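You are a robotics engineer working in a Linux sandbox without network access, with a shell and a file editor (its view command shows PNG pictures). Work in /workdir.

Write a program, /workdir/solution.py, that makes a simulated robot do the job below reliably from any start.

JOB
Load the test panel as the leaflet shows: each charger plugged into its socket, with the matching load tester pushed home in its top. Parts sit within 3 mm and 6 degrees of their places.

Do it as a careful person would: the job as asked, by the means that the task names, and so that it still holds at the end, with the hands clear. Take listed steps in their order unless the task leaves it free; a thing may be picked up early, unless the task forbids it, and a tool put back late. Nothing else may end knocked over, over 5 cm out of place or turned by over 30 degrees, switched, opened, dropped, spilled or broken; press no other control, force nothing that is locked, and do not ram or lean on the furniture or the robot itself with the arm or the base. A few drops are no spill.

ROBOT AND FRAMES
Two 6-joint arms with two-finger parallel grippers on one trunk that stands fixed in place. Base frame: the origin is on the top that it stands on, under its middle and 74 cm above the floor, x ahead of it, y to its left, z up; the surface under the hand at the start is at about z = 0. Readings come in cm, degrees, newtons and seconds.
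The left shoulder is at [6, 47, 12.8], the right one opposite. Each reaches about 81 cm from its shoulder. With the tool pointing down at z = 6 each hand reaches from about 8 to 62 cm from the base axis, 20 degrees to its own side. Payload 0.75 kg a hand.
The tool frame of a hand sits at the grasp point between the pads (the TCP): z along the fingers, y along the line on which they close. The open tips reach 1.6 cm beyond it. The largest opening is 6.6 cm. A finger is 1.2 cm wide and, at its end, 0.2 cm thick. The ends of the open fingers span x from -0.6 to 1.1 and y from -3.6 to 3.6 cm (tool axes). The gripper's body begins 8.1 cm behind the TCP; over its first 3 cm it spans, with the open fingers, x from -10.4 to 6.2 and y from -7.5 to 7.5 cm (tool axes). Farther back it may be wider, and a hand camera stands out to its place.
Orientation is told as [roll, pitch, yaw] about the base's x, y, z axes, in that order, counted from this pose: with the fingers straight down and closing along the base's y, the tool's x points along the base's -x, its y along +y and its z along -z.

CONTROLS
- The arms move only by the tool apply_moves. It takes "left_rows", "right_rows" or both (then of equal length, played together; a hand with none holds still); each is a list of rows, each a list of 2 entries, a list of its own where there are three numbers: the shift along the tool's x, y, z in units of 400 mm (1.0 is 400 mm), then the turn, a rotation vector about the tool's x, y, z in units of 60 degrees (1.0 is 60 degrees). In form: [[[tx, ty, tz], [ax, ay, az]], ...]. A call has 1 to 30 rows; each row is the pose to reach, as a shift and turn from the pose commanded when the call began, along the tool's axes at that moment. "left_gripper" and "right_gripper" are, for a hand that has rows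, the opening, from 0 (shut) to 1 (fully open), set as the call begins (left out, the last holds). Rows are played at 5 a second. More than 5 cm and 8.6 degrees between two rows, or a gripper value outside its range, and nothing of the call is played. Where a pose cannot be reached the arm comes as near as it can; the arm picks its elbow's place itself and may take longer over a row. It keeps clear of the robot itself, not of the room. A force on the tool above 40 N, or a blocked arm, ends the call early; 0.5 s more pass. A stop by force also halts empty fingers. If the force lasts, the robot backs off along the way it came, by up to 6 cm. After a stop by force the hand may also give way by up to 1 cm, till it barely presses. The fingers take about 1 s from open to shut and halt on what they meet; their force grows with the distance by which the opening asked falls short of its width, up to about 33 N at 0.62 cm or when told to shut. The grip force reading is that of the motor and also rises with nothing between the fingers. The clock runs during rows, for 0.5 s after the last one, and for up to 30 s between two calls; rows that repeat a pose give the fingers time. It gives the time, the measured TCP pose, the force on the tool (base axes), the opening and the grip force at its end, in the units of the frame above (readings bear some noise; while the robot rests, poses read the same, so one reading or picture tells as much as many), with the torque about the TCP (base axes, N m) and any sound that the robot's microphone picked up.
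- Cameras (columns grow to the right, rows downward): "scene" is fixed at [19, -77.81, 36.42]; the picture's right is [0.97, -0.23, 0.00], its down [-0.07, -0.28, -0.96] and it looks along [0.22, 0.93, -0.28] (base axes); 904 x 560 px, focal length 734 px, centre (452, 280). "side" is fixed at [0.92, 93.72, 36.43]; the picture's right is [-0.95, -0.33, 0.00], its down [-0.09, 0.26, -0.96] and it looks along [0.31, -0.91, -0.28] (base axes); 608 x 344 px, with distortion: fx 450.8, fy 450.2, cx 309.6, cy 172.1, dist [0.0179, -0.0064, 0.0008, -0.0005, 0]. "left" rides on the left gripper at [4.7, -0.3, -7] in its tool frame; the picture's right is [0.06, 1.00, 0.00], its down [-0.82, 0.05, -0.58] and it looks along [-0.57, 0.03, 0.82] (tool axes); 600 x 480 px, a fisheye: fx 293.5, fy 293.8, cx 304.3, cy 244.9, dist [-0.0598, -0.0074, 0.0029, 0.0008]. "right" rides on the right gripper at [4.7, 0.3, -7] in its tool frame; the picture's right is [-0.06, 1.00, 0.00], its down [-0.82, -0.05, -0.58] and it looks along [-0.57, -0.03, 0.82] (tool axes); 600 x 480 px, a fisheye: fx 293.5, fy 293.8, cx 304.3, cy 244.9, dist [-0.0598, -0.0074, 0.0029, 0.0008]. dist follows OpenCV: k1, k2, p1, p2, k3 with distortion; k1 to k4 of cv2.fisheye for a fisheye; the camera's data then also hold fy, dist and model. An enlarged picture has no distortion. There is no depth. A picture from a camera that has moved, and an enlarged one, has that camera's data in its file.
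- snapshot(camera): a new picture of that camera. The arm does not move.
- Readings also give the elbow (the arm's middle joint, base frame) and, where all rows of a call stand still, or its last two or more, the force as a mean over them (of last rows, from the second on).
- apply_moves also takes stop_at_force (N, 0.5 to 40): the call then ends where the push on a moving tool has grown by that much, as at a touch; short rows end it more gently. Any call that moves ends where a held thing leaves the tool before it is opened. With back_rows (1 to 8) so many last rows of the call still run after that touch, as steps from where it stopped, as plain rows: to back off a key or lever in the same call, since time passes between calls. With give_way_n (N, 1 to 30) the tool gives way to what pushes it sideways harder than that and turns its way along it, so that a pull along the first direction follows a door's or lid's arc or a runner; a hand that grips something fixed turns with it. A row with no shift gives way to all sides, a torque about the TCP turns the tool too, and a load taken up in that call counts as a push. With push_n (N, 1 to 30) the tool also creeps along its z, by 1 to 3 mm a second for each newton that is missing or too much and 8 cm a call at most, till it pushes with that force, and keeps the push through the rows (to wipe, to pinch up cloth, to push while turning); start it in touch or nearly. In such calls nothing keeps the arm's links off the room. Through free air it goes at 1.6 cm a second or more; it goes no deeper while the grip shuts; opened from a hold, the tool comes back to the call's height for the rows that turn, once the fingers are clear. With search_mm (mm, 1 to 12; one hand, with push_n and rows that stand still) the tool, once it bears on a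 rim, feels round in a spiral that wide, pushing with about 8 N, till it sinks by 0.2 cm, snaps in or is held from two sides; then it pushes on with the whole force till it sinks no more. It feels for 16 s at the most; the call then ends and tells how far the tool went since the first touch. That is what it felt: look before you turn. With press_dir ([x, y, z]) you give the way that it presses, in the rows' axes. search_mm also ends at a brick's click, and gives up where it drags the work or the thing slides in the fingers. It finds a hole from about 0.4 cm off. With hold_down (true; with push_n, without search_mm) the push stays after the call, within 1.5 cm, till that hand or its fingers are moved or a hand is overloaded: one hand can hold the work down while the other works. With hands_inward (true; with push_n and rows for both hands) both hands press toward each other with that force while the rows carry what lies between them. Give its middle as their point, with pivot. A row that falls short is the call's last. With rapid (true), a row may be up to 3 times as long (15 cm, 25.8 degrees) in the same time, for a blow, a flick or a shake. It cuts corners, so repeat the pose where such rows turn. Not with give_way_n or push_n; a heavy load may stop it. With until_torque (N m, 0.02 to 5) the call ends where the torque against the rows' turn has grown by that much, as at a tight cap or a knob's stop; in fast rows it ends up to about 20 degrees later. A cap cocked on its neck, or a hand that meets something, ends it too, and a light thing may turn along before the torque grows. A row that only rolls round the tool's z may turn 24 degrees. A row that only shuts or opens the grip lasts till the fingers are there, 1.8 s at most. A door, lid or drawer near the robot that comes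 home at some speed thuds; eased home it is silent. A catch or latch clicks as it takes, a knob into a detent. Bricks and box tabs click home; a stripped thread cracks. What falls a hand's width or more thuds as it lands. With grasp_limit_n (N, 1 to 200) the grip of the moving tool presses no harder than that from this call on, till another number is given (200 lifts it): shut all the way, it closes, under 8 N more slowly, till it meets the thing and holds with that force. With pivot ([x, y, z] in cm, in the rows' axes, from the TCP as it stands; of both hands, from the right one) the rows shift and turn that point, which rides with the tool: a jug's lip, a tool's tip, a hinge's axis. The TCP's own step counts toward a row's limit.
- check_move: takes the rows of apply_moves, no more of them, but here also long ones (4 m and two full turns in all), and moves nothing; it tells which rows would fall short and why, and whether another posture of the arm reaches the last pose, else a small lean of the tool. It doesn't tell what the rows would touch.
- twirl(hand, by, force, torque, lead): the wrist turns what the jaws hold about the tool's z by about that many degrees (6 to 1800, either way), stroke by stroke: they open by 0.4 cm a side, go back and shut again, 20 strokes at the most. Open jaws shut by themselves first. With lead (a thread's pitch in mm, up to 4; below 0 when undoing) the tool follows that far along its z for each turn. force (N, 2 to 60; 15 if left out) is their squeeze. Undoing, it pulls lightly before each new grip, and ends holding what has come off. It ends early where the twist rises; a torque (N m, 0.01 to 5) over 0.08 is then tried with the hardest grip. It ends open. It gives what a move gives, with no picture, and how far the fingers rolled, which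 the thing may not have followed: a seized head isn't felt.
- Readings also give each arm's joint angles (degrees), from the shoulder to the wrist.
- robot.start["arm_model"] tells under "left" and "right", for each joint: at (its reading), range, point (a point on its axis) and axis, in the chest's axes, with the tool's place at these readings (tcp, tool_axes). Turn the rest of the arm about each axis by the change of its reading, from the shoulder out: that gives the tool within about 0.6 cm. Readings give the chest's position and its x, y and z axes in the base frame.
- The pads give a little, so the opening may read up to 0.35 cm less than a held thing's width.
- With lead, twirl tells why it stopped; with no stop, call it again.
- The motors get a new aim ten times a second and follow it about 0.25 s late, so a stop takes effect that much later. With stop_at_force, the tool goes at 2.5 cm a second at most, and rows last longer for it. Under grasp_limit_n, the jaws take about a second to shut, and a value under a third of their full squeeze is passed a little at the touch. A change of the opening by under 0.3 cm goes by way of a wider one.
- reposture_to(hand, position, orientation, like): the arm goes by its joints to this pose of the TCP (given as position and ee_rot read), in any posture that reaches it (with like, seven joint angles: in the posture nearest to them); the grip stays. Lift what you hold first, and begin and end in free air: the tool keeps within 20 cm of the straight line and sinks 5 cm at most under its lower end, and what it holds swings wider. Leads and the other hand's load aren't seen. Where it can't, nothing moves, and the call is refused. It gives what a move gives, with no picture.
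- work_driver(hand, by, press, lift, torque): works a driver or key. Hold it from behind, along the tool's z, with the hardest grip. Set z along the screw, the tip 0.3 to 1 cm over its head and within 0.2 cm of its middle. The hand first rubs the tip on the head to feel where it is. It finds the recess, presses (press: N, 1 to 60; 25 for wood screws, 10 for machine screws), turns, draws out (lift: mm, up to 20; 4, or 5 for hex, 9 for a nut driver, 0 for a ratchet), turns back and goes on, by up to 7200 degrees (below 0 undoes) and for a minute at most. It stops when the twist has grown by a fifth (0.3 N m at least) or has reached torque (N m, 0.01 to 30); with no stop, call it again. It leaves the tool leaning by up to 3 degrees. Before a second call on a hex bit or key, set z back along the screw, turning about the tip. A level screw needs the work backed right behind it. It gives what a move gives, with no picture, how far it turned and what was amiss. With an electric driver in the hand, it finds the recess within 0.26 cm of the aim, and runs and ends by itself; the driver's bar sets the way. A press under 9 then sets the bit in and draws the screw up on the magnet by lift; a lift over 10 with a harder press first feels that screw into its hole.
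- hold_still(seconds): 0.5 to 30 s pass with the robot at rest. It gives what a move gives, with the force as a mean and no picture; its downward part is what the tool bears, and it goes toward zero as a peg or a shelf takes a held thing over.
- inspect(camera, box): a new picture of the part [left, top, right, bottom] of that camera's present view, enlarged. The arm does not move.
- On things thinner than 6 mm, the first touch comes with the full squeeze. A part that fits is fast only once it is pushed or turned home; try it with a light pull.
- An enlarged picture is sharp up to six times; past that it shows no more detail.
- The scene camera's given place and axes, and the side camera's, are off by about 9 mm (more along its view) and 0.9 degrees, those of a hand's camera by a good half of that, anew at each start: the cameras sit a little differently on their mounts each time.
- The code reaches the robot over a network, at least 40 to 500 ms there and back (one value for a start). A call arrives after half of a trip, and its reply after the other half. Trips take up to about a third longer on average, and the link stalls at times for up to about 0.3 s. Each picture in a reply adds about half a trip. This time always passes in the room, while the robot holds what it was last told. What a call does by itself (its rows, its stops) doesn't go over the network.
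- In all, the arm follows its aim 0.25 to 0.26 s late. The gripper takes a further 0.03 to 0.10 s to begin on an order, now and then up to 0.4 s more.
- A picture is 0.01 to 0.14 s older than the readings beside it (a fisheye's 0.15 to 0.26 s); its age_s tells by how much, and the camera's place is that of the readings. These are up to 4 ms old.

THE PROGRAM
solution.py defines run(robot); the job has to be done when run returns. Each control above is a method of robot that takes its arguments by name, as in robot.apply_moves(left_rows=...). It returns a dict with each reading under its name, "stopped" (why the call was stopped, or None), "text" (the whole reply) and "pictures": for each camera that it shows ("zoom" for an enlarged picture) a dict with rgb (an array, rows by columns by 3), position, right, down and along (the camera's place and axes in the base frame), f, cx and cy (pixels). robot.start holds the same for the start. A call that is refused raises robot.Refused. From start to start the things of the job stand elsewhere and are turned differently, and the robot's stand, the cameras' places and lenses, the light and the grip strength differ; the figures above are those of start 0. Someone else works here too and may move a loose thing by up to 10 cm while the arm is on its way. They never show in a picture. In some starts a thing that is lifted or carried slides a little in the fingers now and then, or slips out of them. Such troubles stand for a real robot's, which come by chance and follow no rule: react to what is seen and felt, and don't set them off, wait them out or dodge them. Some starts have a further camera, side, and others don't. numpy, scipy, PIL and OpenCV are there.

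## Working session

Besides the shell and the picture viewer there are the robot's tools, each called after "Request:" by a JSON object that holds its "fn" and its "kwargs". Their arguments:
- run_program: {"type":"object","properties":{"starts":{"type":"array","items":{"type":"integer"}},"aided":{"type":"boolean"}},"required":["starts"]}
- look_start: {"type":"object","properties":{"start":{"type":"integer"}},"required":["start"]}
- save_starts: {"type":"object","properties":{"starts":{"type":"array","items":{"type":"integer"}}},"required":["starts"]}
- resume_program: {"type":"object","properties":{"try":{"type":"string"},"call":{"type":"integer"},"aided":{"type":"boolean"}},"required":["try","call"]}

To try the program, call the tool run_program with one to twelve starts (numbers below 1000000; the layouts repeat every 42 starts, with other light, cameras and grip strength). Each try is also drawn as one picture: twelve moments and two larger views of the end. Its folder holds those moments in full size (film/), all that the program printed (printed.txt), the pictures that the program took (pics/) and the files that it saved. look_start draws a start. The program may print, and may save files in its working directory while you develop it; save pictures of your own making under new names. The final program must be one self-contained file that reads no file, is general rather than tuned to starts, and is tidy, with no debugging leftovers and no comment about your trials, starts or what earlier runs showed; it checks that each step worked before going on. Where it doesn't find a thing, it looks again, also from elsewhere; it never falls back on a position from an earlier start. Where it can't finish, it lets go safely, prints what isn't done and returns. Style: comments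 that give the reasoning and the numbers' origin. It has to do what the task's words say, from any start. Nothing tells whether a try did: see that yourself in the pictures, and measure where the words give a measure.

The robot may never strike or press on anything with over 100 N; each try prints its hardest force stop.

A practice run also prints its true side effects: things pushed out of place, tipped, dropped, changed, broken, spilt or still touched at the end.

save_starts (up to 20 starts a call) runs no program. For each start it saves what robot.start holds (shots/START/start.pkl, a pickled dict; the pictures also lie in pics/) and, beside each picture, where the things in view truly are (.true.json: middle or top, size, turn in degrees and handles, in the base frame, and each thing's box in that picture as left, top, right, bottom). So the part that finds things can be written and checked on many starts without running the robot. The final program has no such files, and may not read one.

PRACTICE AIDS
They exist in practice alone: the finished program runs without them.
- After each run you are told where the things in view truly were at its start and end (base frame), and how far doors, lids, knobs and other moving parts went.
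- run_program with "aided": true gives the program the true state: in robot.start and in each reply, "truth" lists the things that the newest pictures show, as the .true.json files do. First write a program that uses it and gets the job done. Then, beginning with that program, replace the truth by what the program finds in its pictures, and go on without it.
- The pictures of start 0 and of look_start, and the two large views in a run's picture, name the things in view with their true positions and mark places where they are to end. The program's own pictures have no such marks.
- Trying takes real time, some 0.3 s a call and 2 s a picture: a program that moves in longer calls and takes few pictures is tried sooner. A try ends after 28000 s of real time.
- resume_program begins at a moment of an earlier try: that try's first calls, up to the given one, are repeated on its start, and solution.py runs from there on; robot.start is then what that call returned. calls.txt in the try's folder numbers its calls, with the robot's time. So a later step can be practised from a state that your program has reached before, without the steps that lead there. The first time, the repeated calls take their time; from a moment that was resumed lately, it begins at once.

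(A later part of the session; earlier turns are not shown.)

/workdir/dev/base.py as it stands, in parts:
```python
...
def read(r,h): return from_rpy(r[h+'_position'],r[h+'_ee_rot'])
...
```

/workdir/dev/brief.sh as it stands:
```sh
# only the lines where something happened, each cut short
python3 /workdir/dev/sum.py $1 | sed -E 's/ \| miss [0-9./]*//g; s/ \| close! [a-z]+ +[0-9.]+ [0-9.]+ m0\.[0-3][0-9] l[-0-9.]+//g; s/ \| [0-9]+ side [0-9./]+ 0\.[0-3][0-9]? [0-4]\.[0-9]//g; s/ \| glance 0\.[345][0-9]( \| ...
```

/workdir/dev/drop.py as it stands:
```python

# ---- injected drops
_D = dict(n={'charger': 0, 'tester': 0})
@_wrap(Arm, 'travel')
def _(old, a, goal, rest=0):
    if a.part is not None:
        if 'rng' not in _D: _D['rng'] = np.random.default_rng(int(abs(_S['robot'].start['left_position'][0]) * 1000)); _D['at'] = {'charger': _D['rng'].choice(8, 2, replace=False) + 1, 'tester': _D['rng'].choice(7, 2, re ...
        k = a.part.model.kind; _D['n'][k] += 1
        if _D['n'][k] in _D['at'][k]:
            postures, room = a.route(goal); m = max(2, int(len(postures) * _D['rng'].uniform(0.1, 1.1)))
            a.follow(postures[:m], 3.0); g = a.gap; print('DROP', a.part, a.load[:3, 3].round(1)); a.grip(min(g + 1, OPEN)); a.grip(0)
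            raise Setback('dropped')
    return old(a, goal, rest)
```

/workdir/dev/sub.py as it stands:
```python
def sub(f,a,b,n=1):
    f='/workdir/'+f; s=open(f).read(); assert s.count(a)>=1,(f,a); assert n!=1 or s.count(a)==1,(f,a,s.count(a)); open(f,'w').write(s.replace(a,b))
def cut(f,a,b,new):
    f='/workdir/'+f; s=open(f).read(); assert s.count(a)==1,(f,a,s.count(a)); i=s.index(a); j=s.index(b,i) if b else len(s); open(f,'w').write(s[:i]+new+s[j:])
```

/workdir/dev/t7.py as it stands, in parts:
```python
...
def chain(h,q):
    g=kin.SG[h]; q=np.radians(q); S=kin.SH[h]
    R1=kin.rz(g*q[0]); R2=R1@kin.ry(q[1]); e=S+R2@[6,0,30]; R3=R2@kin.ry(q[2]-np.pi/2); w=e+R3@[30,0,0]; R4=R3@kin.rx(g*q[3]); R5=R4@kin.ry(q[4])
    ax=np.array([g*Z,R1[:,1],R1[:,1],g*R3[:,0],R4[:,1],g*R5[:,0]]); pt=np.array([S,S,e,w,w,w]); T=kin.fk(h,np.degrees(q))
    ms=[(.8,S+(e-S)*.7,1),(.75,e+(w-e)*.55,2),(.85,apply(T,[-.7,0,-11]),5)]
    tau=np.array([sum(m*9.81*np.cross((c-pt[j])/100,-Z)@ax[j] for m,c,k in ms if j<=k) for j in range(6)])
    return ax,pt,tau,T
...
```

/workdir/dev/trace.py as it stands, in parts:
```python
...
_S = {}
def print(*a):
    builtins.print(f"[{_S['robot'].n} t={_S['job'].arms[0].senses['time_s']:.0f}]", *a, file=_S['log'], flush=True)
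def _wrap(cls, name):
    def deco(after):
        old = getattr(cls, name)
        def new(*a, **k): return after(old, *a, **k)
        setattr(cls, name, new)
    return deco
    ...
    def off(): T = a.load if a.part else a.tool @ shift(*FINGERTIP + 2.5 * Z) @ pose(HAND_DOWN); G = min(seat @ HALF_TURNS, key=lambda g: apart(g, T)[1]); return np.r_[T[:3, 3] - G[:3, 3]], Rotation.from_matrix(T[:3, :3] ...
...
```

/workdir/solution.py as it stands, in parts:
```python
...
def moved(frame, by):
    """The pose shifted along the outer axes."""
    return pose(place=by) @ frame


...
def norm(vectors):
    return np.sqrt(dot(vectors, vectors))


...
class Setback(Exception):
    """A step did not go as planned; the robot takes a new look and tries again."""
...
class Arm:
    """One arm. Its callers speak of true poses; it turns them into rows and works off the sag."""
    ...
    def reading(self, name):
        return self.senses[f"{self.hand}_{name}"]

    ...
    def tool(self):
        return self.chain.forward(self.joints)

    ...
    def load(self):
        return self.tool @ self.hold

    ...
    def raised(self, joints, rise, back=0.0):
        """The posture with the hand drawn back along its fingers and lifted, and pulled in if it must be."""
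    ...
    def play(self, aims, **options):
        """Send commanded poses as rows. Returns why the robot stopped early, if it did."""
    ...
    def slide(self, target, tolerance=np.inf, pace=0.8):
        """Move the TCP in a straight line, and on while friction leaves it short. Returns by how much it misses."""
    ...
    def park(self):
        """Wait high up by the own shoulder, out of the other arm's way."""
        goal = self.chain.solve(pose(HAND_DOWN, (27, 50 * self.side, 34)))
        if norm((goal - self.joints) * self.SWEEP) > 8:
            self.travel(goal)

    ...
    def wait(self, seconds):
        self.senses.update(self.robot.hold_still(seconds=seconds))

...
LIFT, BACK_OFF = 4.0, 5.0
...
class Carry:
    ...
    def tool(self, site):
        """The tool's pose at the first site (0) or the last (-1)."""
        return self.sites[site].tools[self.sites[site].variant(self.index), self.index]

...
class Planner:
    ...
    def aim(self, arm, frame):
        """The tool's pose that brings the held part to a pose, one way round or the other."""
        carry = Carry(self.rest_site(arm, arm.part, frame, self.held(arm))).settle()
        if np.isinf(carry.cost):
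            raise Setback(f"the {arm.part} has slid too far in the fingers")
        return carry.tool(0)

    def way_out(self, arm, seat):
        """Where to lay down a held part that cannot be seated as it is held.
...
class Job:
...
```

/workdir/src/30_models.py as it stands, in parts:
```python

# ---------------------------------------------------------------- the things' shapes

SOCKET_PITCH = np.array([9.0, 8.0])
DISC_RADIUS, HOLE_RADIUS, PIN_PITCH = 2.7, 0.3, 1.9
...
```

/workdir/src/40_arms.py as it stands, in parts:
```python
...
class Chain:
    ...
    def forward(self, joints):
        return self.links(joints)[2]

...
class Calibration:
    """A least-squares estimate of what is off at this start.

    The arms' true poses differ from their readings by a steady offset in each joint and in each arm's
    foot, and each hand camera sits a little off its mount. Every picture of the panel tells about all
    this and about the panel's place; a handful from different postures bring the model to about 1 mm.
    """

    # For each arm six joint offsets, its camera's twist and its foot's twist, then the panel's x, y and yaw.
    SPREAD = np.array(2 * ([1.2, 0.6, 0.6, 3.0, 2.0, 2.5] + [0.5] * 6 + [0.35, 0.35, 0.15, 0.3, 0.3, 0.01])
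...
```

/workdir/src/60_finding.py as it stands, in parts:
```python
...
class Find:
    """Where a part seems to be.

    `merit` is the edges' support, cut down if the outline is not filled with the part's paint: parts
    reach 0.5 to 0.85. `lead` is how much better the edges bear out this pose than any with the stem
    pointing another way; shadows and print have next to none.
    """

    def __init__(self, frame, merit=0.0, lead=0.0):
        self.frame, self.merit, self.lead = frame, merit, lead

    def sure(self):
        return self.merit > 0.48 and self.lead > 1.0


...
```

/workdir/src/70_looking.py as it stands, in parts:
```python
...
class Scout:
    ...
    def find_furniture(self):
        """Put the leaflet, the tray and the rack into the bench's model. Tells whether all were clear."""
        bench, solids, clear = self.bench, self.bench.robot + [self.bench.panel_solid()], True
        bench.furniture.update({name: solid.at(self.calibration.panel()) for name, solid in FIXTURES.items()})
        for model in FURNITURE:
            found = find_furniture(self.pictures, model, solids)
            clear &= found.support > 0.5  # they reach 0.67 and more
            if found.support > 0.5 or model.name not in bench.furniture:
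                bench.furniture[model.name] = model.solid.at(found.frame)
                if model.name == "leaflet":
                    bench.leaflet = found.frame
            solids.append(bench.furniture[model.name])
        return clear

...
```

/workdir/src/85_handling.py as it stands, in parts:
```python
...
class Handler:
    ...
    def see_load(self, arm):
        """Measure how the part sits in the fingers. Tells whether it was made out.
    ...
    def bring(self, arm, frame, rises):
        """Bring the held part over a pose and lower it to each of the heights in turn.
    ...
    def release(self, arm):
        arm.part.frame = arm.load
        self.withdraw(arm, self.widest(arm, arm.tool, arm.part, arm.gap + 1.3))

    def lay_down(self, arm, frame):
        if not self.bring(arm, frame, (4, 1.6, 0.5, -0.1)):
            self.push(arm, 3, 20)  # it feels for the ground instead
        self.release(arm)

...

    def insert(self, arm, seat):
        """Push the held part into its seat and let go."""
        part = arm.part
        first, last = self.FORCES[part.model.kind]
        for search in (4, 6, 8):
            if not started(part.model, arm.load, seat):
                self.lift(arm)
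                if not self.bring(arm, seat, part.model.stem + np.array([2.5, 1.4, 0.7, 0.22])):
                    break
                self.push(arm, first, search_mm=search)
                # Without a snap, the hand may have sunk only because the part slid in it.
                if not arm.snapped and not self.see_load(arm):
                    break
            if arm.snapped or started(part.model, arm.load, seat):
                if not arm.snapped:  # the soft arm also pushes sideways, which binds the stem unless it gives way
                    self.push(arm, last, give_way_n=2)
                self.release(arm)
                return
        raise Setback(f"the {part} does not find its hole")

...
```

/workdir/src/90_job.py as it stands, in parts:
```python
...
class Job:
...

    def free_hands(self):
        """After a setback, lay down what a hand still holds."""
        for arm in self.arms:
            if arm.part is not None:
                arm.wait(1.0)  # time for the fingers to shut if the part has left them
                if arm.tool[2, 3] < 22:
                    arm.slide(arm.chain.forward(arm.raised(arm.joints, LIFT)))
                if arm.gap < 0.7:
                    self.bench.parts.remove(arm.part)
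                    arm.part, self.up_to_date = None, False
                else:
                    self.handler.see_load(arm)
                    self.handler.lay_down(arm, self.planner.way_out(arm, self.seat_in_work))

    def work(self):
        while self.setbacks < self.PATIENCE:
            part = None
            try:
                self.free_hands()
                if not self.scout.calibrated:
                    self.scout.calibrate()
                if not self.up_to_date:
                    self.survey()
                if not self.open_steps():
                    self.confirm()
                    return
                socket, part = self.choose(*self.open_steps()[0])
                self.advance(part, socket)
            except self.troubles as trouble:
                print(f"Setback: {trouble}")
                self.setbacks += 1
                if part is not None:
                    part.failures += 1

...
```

```bash
cd /workdir; mkdir -p bak/08; cp -r src bak/08/; python3 - <<'E'
exec(open('/workdir/dev/sub.py').read())
cut('src/85_handling.py','''    def lay_down(self, arm, frame):''','''    def insert(''','''    def let_go(self, arm):
        """Lower what the hand holds, if anything, straight down till it bears on something, and release it."""
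        if arm.part is not None:
            for _ in range(4):
                height = arm.tool[2, 3]
                self.push(arm, 3, rows=20)
                if height - arm.tool[2, 3] < 4:  # through free air such a push goes 6 cm or more
                    break
            self.release(arm)

    def lay_down(self, arm, frame):
        if self.bring(arm, frame, (4, 1.6, 0.5, -0.1)):
            self.release(arm)
        else:
            self.let_go(arm)

    def push(self, arm, force, rows=10, **options):
        """Push straight down for so many rows, or as long as a search takes, and ease off again."""
        down = (-arm.aim[2, :3]).tolist()
        if not arm.play([arm.aim] * rows, push_n=force, press_dir=down, **options):
            arm.play([arm.aim] * 6, push_n=1, press_dir=down)

''')
cut('src/90_job.py','''    def free_hands(self):''','''    def work(self):''','''    def free_hand(self, arm):
        """After a setback, lay down what the hand still holds."""
        if arm.part is None:
            return
        arm.wait(1.0)  # time for the fingers to shut if the part has left them
        if arm.tool[2, 3] < 22:
            arm.slide(arm.chain.forward(arm.raised(arm.joints, LIFT)))
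        if arm.gap < 0.7:  # about half of a tester's thickness
            self.bench.parts.remove(arm.part)
            arm.part, self.up_to_date = None, False
        else:
            self.handler.see_load(arm)
            self.handler.lay_down(arm, self.planner.way_out(arm, self.seat_in_work))

''')
sub('src/90_job.py','''                self.free_hands()
                if not self.scout.calibrated:''','''                for arm in self.arms:
                    self.free_hand(arm)
                if not self.scout.calibrated:''')
sub('src/90_job.py','''        for arm in self.arms:
            try:
                self.free_hands()
                arm.park()
            except self.troubles as trouble:
                print(f"The {arm.hand} arm stays where it is: {trouble}")
''','''        for step, arm in itertools.product((self.free_hand, self.handler.let_go, Arm.park), self.arms):
            try:
                step(arm)
            except self.troubles as trouble:
                print(f"Setback while clearing the {arm.hand} hand: {trouble}")
''')
sub('src/70_looking.py','# they reach 0.67 and more','# clutter bears out about a third of a wrong outline')
sub('src/60_finding.py','''    `merit` is the edges' support, cut down if the outline is not filled with the part's paint: parts
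    reach 0.5 to 0.85.''','''    `merit` is the edges' support, cut down if the outline is not filled with the part's paint; a true
    pose has 0.5 to 0.85.''')
sub('src/40_arms.py','A least-squares estimate of what is off at this start.','A least-squares estimate of how the arms and their cameras are off.')
sub('src/30_models.py','''the things' shapes
''','''the things' shapes
# These are the things' own measured sizes and colours. Where they stand is found in the pictures.
''')
E
cat > dev/blind.py <<'E'

# ---- injected troubles
_B = dict(blind=3, testers=0)
@_wrap(Handler, 'see_load')
def _(old, s, a):
    r = old(s, a)
    if _B['blind'] > 0: _B['blind'] -= 1; print('BLIND'); return False
    if a.part.model.kind == 'tester':
        _B['testers'] += 1
        if _B['testers'] >= 2: _S['job'].setbacks = 99; raise Setback('injected')
    return r
E
python3 dev/build.py dev; cat dev/blind.py >> solution.py; grep -n "free_hands" dev/trace.py src/*; awk 'length>120{print FILENAME": "FNR}' src/*.py; sed -n '/^class Find/,/^    """$/p' src/60_finding.py; python3 -c "import ast;ast.parse(open('solution.py').read())"
```

```text
2355 lines
class Find:
    """Where a part seems to be.

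    `merit` is the edges' support, cut down if the outline is not filled with the part's paint; a true
    pose has 0.5 to 0.85. `lead` is how much better the edges bear out this pose than any with the stem
    pointing another way; shadows and print have next to none.
    """
```

Request:
{"fn": "run_program", "kwargs": {"starts": [224,256], "aided": true}}

```text
start 224: the program ran to its end; ended at 938 s after 386 calls; force stops 0; side effects: none; picture: runs/038_start224/film.png
truly, at the start (base frame, cm): white fast charger middle [20.0, 33.6, 1.4], turned -55.0 degrees; yellow load tester middle [40.6, -30.8, 3.8], turned -90.0 degrees; black fast charger middle [19.1, 17.7, 1.4], turned 86.0 degrees; red load tester middle [40.6, -20.2, 3.8], turned -90.0 degrees; green fast charger middle [47.9, 11.9, 1.4], turned -119.0 degrees; blue load tester middle [40.6, -25.5, 3.8], turned -90.0 degrees; green fast charger middle [49.4, 2.5, 1.4], turned 66.0 degrees; blue load tester middle [33.4, -25.5, 3.8], turned -90.0 degrees; white fast charger middle [46.3, 21.0, 1.4], turned 6.0 degrees; yellow load tester middle [33.4, -30.8, 3.8], turned -90.0 degrees; black fast charger middle [55.9, 27.9, 1.4], turned -41.0 degrees; red load tester middle [33.4, -20.2, 3.8], turned -90.0 degrees; leaflet middle [66.2, 0.4, 13.3], turned -87.0 degrees
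truly, at the end (base frame, cm): white fast charger middle [37.5, 9.0, 6.6], turned 90.0 degrees; yellow load tester middle [37.5, 9.2, 12.2], turned -90.0 degrees; black fast charger middle [28.5, -7.0, 6.6], turned 90.0 degrees; red load tester middle [34.3, -4.5, 5.7], turned 166.0 degrees; green fast charger middle [28.5, 9.0, 6.6], turned 90.0 degrees; blue load tester middle [40.6, -25.5, 3.8], turned -90.0 degrees; green fast charger middle [37.5, -7.0, 6.6], turned 90.0 degrees; blue load tester middle [33.4, -25.5, 3.8], turned -90.0 degrees; white fast charger middle [28.5, 1.0, 6.6], turned 90.0 degrees; yellow load tester middle [33.4, -30.8, 3.8], turned -90.0 degrees; black fast charger middle [37.5, 1.0, 6.6], turned 90.0 degrees; red load tester middle [33.4, -20.2, 3.8], turned -90.0 degrees

start 256: the program ran to its end; ended at 909 s after 377 calls; force stops 0; side effects: none; picture: runs/038_start256/film.png
truly, at the start (base frame, cm): white fast charger middle [44.0, 34.8, 1.4], turned -162.0 degrees; yellow load tester middle [35.6, -25.8, 3.8], turned -90.0 degrees; black fast charger middle [31.2, 49.6, 1.4], turned -58.0 degrees; red load tester middle [35.6, -15.2, 3.8], turned -90.0 degrees; green fast charger middle [42.9, 10.6, 1.4], turned -11.0 degrees; blue load tester middle [35.6, -20.5, 3.8], turned -90.0 degrees; green fast charger middle [42.1, 49.3, 1.4], turned 2.0 degrees; blue load tester middle [28.4, -20.5, 3.8], turned -90.0 degrees; white fast charger middle [5.9, 25.8, 1.4], turned -163.0 degrees; yellow load tester middle [28.4, -25.8, 3.8], turned -90.0 degrees; black fast charger middle [45.7, 19.9, 1.4], turned 59.0 degrees; red load tester middle [28.4, -15.2, 3.8], turned -90.0 degrees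; leaflet middle [59.6, 12.4, 13.3], turned -90.0 degrees
truly, at the end (base frame, cm): white fast charger middle [32.5, 14.0, 6.6], turned 90.0 degrees; yellow load tester middle [32.5, 14.1, 12.2], turned -90.0 degrees; black fast charger middle [32.5, 6.0, 6.6], turned 90.0 degrees; red load tester middle [35.6, -15.2, 3.8], turned -90.0 degrees; green fast charger middle [23.5, 14.0, 6.6], turned 90.0 degrees; blue load tester middle [35.6, -20.5, 3.8], turned -90.0 degrees; green fast charger middle [32.5, -2.0, 6.6], turned 90.0 degrees; blue load tester middle [28.4, -20.5, 3.8], turned -90.0 degrees; white fast charger middle [23.5, 6.0, 6.6], turned 90.0 degrees; yellow load tester middle [28.4, -25.8, 3.8], turned -90.0 degrees; black fast charger middle [23.5, -2.0, 6.6], turned 90.0 degrees; red load tester middle [28.0, 9.5, 5.7], turned 143.0 degrees
```

```bash
cd /workdir; for d in runs/038*; do echo $d; cat $d/printed.txt | tail -12 | cut -c1-200; grep -n "BLIND\|PUSH 3 \|heard\|Setback" $d/log.txt | grep -v snap | cut -c1-200; done
```

```text
runs/038_start224
7:[72 t=217] BLIND
8:[74 t=225]  PUSH 3 plain no from [-8.96 16.21  3.3 ] [ 34.7 -85.5  35.7] to [-8.92 16.18 -1.04] [ 35.  -85.5  35.8] 8s
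9:[76 t=231]  PUSH 3 plain no from [-8.92 16.18 -1.04] [ 35.  -85.5  35.8] to [-8.92 16.1  -1.33] [ 35.1 -85.2  36. ] 7s
15:[94 t=275] BLIND
16:[94 t=275] Setback: the green charger does not find its hole
18:[97 t=279] BLIND
91:[376 t=910] Setback: injected
93:[379 t=915] Setback while clearing the right hand: injected
94:[381 t=922]  PUSH 3 plain no from [-0.49 -0.95  7.49] [-0.6 -1.5 -0.7] to [-0.49 -1.07  1.31] [-0.3 -2.  -1. ] 7s
95:[383 t=929]  PUSH 3 plain no from [-0.49 -1.07  1.31] [-0.3 -2.  -1. ] to [-0.51 -0.99  0.86] [ 0.9 -2.4 -1. ] 7s
runs/038_start256
7:[71 t=217] BLIND
8:[71 t=217] Setback: the green charger does not find its hole
10:[74 t=222] BLIND
12:[76 t=232] BLIND
13:[78 t=240]  PUSH 3 plain no from [-8.89 15.95  3.25] [ -0.9 -90.    0.6] to [-8.86 16.02  0.77] [ -1.9 -90.5   2.5] 8s
91:[367 t=881] Setback: injected
93:[370 t=886] Setback while clearing the right hand: injected
94:[372 t=894]  PUSH 3 plain no from [-0.6  -1.61  7.06] [-0.4 -0.1 -0.3] to [-0.67 -1.73  0.92] [ 0.1 -0.4 -0.6] 8s
95:[374 t=900]  PUSH 3 plain no from [-0.67 -1.73  0.92] [ 0.1 -0.4 -0.6] to [-0.69 -1.69  0.86] [ 0.9 -0.9 -0.7] 7s
```

```bash
cd /workdir; tail -6 runs/038_start256/log.txt | cut -c1-200; python3 - <<'E'
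exec(open('/workdir/dev/sub.py').read())
sub('src/85_handling.py','''                self.push(arm, 3, rows=20)
''','''                self.push(arm, 6, rows=20)  # a light push, but clear of the force reading's noise
''')
E
python3 dev/build.py; cat dev/build.py; grep -n "#" solution.py | grep -iE "trial|start [0-9]|run |runs|earlier|debug|todo|practice" ; grep -nE "open\(|print\(|pickle|import " solution.py; sed -n '/^def started/,/^class Handler/p' solution.py | head -30
```

```text
[370 t=886] Setback while clearing the right hand: injected
[372 t=894]  PUSH 3 plain no from [-0.6  -1.61  7.06] [-0.4 -0.1 -0.3] to [-0.67 -1.73  0.92] [ 0.1 -0.4 -0.6] 8s
[374 t=900]  PUSH 3 plain no from [-0.67 -1.73  0.92] [ 0.1 -0.4 -0.6] to [-0.69 -1.69  0.86] [ 0.9 -0.9 -0.7] 7s
[377 t=909] Not done: the tester at socket 2, 3
[377 t=909] Not done: the tester at socket 4, 5, 6
[377 t=909] cpu 141 panel [27.49  5.66 -0.36]
2279 lines
import glob,sys
s=''.join(open(f).read() for f in sorted(glob.glob('/workdir/src/*.py')))
if 'dev' in sys.argv: s+=open('/workdir/dev/trace.py').read()
compile(s,'solution.py','exec'); open('/workdir/solution.py','w').write(s); print(s.count('\n'),'lines')
1796:        off_cable = (local[:, 0] < 0) | (local[:, 1] > 8)  # the panel's cable runs back and to the right
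9:import copy
10:import itertools
12:import cv2
13:import numpy as np
14:from scipy import ndimage
15:from scipy.sparse.csgraph import dijkstra
16:from scipy.spatial import ConvexHull
17:from scipy.spatial.transform import Rotation
2258:                print(f"Setback: {trouble}")
2269:                print(f"Setback while clearing the {arm.hand} hand: {trouble}")
2271:            print(f"Not done: the {kind} at socket {', '.join(str(socket + 1) for socket in sorted(sockets))}")
2273:            print("The panel is loaded.")
def started(model, frame, seat):
    """Whether a part stands with its stem some way into its hole."""
    offset = frame[:3, 3] - seat[:3, 3]
    return norm(offset[:2]) < 0.8 and offset[2] < model.stem - 0.4 and misfit(frame, seat)[1] < 15


def levelled(frame):
    """A part that seems to rest within 5 degrees of square, about what a fit can be off, does so exactly."""
    up = max([*frame[:3, :3].T, *-frame[:3, :3].T], key=lambda axis: axis[2])
    tilt = angle_between(up, Z)
    return frame if tilt > 5 else pose(turn(unit(np.cross(up, Z)) * tilt) @ frame[:3, :3], frame[:3, 3])


class LoadView:
    """A hand's own picture of the part that it holds. Between flat pads that can only slide and turn in their plane."""

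    SMALL_SLIPS = np.array([*spin(Y, np.arange(-30, 31, 10)), *pose(place=[0.6 * X, -0.6 * X, 0.7 * Z, 1.4 * Z])])
    ALL_SLIPS = np.array([shift(0.8 * x, 0, 0.8 * z) @ spin(Y, 20 * turns)
                          for x, z, turns in itertools.product(range(-4, 5), range(-4, 5), range(-5, 6))])
    SLIDING, TURNING = [0.3, 0.1, 0.3, 0.5, 0.5, 0.5], [0.6, 0.1, 0.6, 1, 10, 1]  # how free a fit is

    def __init__(self, arm):
        self.own = arm.look(arm.load[:3, 3], 10)
        self.own.blockers = finger_solids(self.own.tool, self.own.gap)
        self.model, self.pads, self.expected = arm.part.model, self.own.tool @ shift(*PAD), self.own.tool @ arm.hold
        self.usual_count = fit([self.own], self.model, self.expected, self.pads, self.SLIDING, [0.5]).count

    def refit(self, frame, spread, side=None, reaches=(0.5, 0.3, 0.18, 0.1)):
        found = fit([side or self.own], self.model, frame, self.pads, spread, reaches)
        if side is None:  # an outline that is largely out of sight fits too easily
```

```bash
cd /workdir; cp solution.py bak/08/clean_solution.py; python3 dev/build.py dev; cat dev/drop.py >> solution.py; rm -f runs/03[2-8]_*/tape.pkl
```

```text
2355 lines
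```

Request:
{"fn": "run_program", "kwargs": {"starts": [177,204,189,135], "aided": true}}

```text
start 177: the program ran to its end; ended at 1284 s after 622 calls; force stops 0; side effects: none; picture: runs/039_start177/film.png
truly, at the start (base frame, cm): white fast charger middle [9.8, 12.8, 1.4], turned -96.0 degrees; yellow load tester middle [25.6, -35.8, 3.8], turned -90.0 degrees; black fast charger middle [35.2, 17.0, 1.4], turned -10.0 degrees; red load tester middle [25.6, -25.2, 3.8], turned -90.0 degrees; green fast charger middle [33.6, 25.9, 1.4], turned -89.0 degrees; blue load tester middle [25.6, -30.5, 3.8], turned -90.0 degrees; green fast charger middle [34.1, -0.9, 1.4], turned -68.0 degrees; blue load tester middle [18.4, -30.5, 3.8], turned -90.0 degrees; white fast charger middle [30.5, 39.7, 1.4], turned 175.0 degrees; yellow load tester middle [18.4, -35.8, 3.8], turned -90.0 degrees; black fast charger middle [12.9, 33.5, 2.2], turned -80.0 degrees; red load tester middle [18.4, -25.2, 3.8], turned -90.0 degrees
truly, at the end (base frame, cm): white fast charger middle [13.5, -4.0, 6.6], turned -90.0 degrees; yellow load tester middle [13.5, -3.9, 12.2], turned -90.0 degrees; black fast charger middle [22.5, -4.0, 6.6], turned 90.0 degrees; red load tester middle [22.5, -3.9, 12.2], turned -90.0 degrees; green fast charger middle [13.5, 4.0, 6.6], turned -90.0 degrees; blue load tester middle [22.5, -11.9, 12.2], turned -90.0 degrees; green fast charger middle [22.5, -12.0, 6.6], turned 90.0 degrees; blue load tester middle [13.5, 4.0, 12.2], turned -90.0 degrees; white fast charger middle [22.5, 4.0, 6.6], turned -90.0 degrees; yellow load tester middle [22.5, 4.1, 12.2], turned 89.0 degrees; black fast charger middle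 [13.5, -12.0, 6.6], turned 90.0 degrees; red load tester middle [13.5, -11.9, 12.2], turned 89.0 degrees

start 204: the program ran to its end; ended at 1938 s after 779 calls; force stops 0; side effects: none; picture: runs/039_start204/film.png
truly, at the start (base frame, cm): white fast charger middle [41.7, 30.5, 1.4], turned 11.0 degrees; yellow load tester middle [25.6, -35.8, 3.8], turned -90.0 degrees; black fast charger middle [33.5, 12.1, 1.4], turned 26.0 degrees; red load tester middle [25.6, -25.2, 3.8], turned -90.0 degrees; green fast charger middle [9.2, 17.4, 1.4], turned 164.0 degrees; blue load tester middle [25.6, -30.5, 3.8], turned -90.0 degrees; green fast charger middle [33.2, -3.0, 1.4], turned -144.0 degrees; blue load tester middle [18.4, -30.5, 3.8], turned -90.0 degrees; white fast charger middle [8.5, 28.5, 1.4], turned 20.0 degrees; yellow load tester middle [18.4, -35.8, 3.8], turned -90.0 degrees; black fast charger middle [4.3, 12.0, 1.4], turned 8.0 degrees; red load tester middle [18.4, -25.2, 3.8], turned -90.0 degrees; leaflet middle [49.6, -1.0, 13.3], turned -93.0 degrees
truly, at the end (base frame, cm): white fast charger middle [13.5, -4.0, 6.6], turned -90.0 degrees; yellow load tester middle [22.5, 4.0, 12.2], turned 90.0 degrees; black fast charger middle [22.5, -4.0, 6.6], turned 90.0 degrees; red load tester middle [22.5, -4.0, 12.2], turned -90.0 degrees; green fast charger middle [22.5, -12.0, 6.6], turned -90.0 degrees; blue load tester middle [22.5, -12.0, 12.2], turned 90.0 degrees; green fast charger middle [13.5, 4.0, 6.6], turned -90.0 degrees; blue load tester middle [13.4, 4.1, 12.3], turned 90.0 degrees; white fast charger middle [22.5, 4.0, 6.6], turned 90.0 degrees; yellow load tester middle [13.5, -3.9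, 12.2], turned 90.0 degrees; black fast charger middle [13.5, -12.0, 6.6], turned 90.0 degrees; red load tester middle [13.5, -11.9, 12.2], turned 89.0 degrees

start 189: the program ran to its end; ended at 1523 s after 670 calls; force stops 0; side effects: none; picture: runs/039_start189/film.png
truly, at the start (base frame, cm): white fast charger middle [49.9, 35.0, 1.4], turned 139.0 degrees; yellow load tester middle [35.6, -30.8, 3.8], turned -90.0 degrees; black fast charger middle [12.6, 33.9, 1.4], turned 64.0 degrees; red load tester middle [35.6, -20.2, 3.8], turned -90.0 degrees; green fast charger middle [32.8, 45.2, 1.4], turned -144.0 degrees; blue load tester middle [35.6, -25.5, 3.8], turned -90.0 degrees; green fast charger middle [32.3, 16.4, 4.2], turned 148.0 degrees; blue load tester middle [28.4, -25.5, 3.8], turned -90.0 degrees; white fast charger middle [49.6, 19.8, 1.4], turned -129.0 degrees; yellow load tester middle [28.4, -30.8, 3.8], turned -90.0 degrees; black fast charger middle [45.6, 27.1, 1.4], turned -142.0 degrees; red load tester middle [28.4, -20.2, 3.8], turned -90.0 degrees; leaflet middle [57.8, -8.8, 13.3], turned -82.0 degrees
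truly, at the end (base frame, cm): white fast charger middle [32.5, 9.0, 6.6], turned 90.0 degrees; yellow load tester middle [32.5, 9.2, 12.2], turned 90.0 degrees; black fast charger middle [23.5, -7.0, 6.6], turned -90.0 degrees; red load tester middle [23.5, -6.9, 12.2], turned 90.0 degrees; green fast charger middle [23.5, 9.0, 6.6], turned 90.0 degrees; blue load tester middle [32.5, -6.9, 12.2], turned 90.0 degrees; green fast charger middle [32.5, -7.0, 6.6], turned 90.0 degrees; blue load tester middle [23.5, 9.0, 12.2], turned -90.0 degrees; white fast charger middle [23.5, 1.0, 6.6], turned -90.0 degrees; yellow load tester middle [23.5, 1.1, 12.2], turned 90.0 degrees; black fast charger middle [32.5, 1.1, 6.6], turned -90.0 degrees; red load tester middle [32.5, 1.3, 12.2], turned -90.0 degrees

start 135: the program ran to its end; ended at 1436 s after 644 calls; force stops 0; side effects: none; picture: runs/039_start135/film.png
truly, at the start (base frame, cm): white fast charger middle [9.8, 12.8, 1.4], turned -96.0 degrees; yellow load tester middle [25.6, -35.8, 3.8], turned -90.0 degrees; black fast charger middle [35.2, 17.0, 1.4], turned -10.0 degrees; red load tester middle [25.6, -25.2, 3.8], turned -90.0 degrees; green fast charger middle [33.6, 25.9, 1.4], turned -89.0 degrees; blue load tester middle [25.6, -30.5, 3.8], turned -90.0 degrees; green fast charger middle [34.1, -0.9, 1.4], turned -68.0 degrees; blue load tester middle [18.4, -30.5, 3.8], turned -90.0 degrees; white fast charger middle [30.5, 39.7, 1.4], turned 175.0 degrees; yellow load tester middle [18.4, -35.8, 3.8], turned -90.0 degrees; black fast charger middle [12.9, 33.5, 2.2], turned -80.0 degrees; red load tester middle [18.4, -25.2, 3.8], turned -90.0 degrees;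 leaflet middle [50.5, -6.8, 13.3], turned -92.0 degrees
truly, at the end (base frame, cm): white fast charger middle [22.5, 4.0, 6.6], turned -90.0 degrees; yellow load tester middle [22.5, 4.0, 12.2], turned 90.0 degrees; black fast charger middle [22.5, -4.0, 6.6], turned 90.0 degrees; red load tester middle [22.5, -4.0, 12.2], turned -90.0 degrees; green fast charger middle [13.5, 3.9, 6.6], turned -90.0 degrees; blue load tester middle [22.5, -12.0, 12.2], turned 90.0 degrees; green fast charger middle [22.5, -12.0, 6.6], turned 90.0 degrees; blue load tester middle [13.5, 3.9, 12.2], turned -91.0 degrees; white fast charger middle [13.5, -4.0, 6.6], turned 90.0 degrees; yellow load tester middle [13.5, -3.9, 12.2], turned 90.0 degrees; black fast charger middle [13.5, -12.0, 6.6], turned -90.0 degrees; red load tester middle [13.5, -11.9, 12.2], turned 90.0 degrees
```

```bash
cd /workdir; sh dev/brief.sh 039 260 70
```

```text
== 039_start135
138 whi c L seat c4.1 w4.4 54>36t | 148 DROP white charger [28.8 11.3 18. ]
199 bla c L rest c2.5 w2.8 18>18t | 209 DROP black charger [13.6 20.3 17.5]| 211 !dropped
454 blu t R seat c1.0 w1.3 6>6u | 464 DROP blue tester [13.3  0.7 16.9]
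 | 495 !no hand can get at the blue tester
523 red t R seat c0.7 w2.2 0>0t | 536 DROP red tester [ 14.  -12.   15.9] | 546 side 0.42/0.74 2.44 0.2 | close! red te 1.31 30.33 m0.72 l4.2
583 blu t R rest c12.9 w1.3 30>30t | 603 side 0.61/0.76 0.36 5.6
615 blu t L seat c7.2 w1.3 24>66u | 4:S 0.06 5s | 644 The panel is loaded. | 644 cpu 232 panel [18.55 -3.92 -0.47]
== 039_start177
83 gre c R seat c2.7 w4.4 66>24t | 93 DROP green charger [ 12.2 -12.6  14.4]
245 whi c L seat c6.6 w4.4 54>36t | 255 DROP white charger [13.8 -4.  12.2]
282 whi c L seat c0.6 w2.8 18>6u | plain:no 0.22 4s | 295 !white charger is not home yet | thumb:no 0.37 4s | thumb:no 0.22 4s | 318 !white charger is not home yet | thumb:S -0.1 4s
382 yel t R seat c1.0 w1.3 12>12u | 392 DROP yellow tester [ 29.2 -11.2  16. ]| 394 !dropped
514 yel t R rest c9.1 w2.2 8>0u | 524 DROP yellow tester [ 18.7 -15.6  18.4]| 526 !dropped
594 red t R seat c0.7 w2.2 0>0t | 4:S -0.02 3s | 622 The panel is loaded. | 622 cpu 204 panel [18.48 -3.87 -0.53]
== 039_start189
59 gre c L seat c2.2 w2.8 18>18u | 4:no 0.19 8s | 81 side 0.47/0.64 0.09 5.3 | plain:no 0.21 7s | 85 !green charger is not home yet | thumb:S -0.05 5s
104 bla c L seat c6.4 w4.4 36>54t | 114 DROP black charger [42.8 18.4 10. ]
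170 bla c L seat c2.6 w4.4 66>24t | 180 DROP black charger [22.2  9.4 10.4]
216 bla c L seat c3.0 w2.8 54>36t | 4:no 0.22 4s | 238 side 0.51/0.58 0.12 6.8 | plain:no 0.18 6s | 242 !black charger is not home yet | thumb:no 0.07 5s | thumb:S -0.05 5s
293 bla c L rest c3.6 w4.4 15>15t | the held thing left the tool| 303 !left arm was stopped: stopped in row 14 (left hand): the held thing left the tool
388 whi c L seat c6.8 w4.4 54>36t | 403 side 0.46/0.62 0.14 5.1 | 4:S -0.22 4s
464 red t R seat c1.0 w1.3 12>12u | 474 DROP red tester [ 35.  -20.7  11. ]
575 yel t R seat c0.8 w1.3 6>6u | 585 DROP yellow tester [23.4  0.6 16.3]
640 red t R seat c5.9 w1.3 42>48t | 4:S -0.07 4s | 670 The panel is loaded. | 670 cpu 222 panel [27.77  0.49 -0.88]
== 039_start204
59 gre c L rest c1.8 w4.4 0>0t | 69 DROP green charger [18.6  5.9 10.4]
101 parts False 29
189 bla c L seat c2.1 w4.4 78>12t | 4:no 0.2 9s | plain:no 0.09 7s | 222 !black charger is not home yet | thumb:no 0.25 5s | thumb:no 0.11 5s | 245 !black charger is not home yet | thumb:S -0.06 5s
311 bla c L rest c2.7 w4.4 18>18t | 321 DROP black charger [12.7 10.  14.3]| 323 !dropped
425 whi c L seat c4.0 w4.4 72>18t | 2nd
572 blu t R seat c0.9 w1.3 6>6u | 582 DROP blue tester [ 18.2 -30.8  11.1]
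631 blu t R seat c3.9 w2.2 66>24u | 641 !fingers did not close on the blue tester as planned
668 yel t R seat c1.0 w1.3 6>6u | 678 DROP yellow tester [ 19.1 -28.2  12. ]
751 red t R seat c0.7 w2.2 0>0t | 4:S -0.02 4s | 779 The panel is loaded. | 779 cpu 315 panel [17.78 -4.01  0.12]
```

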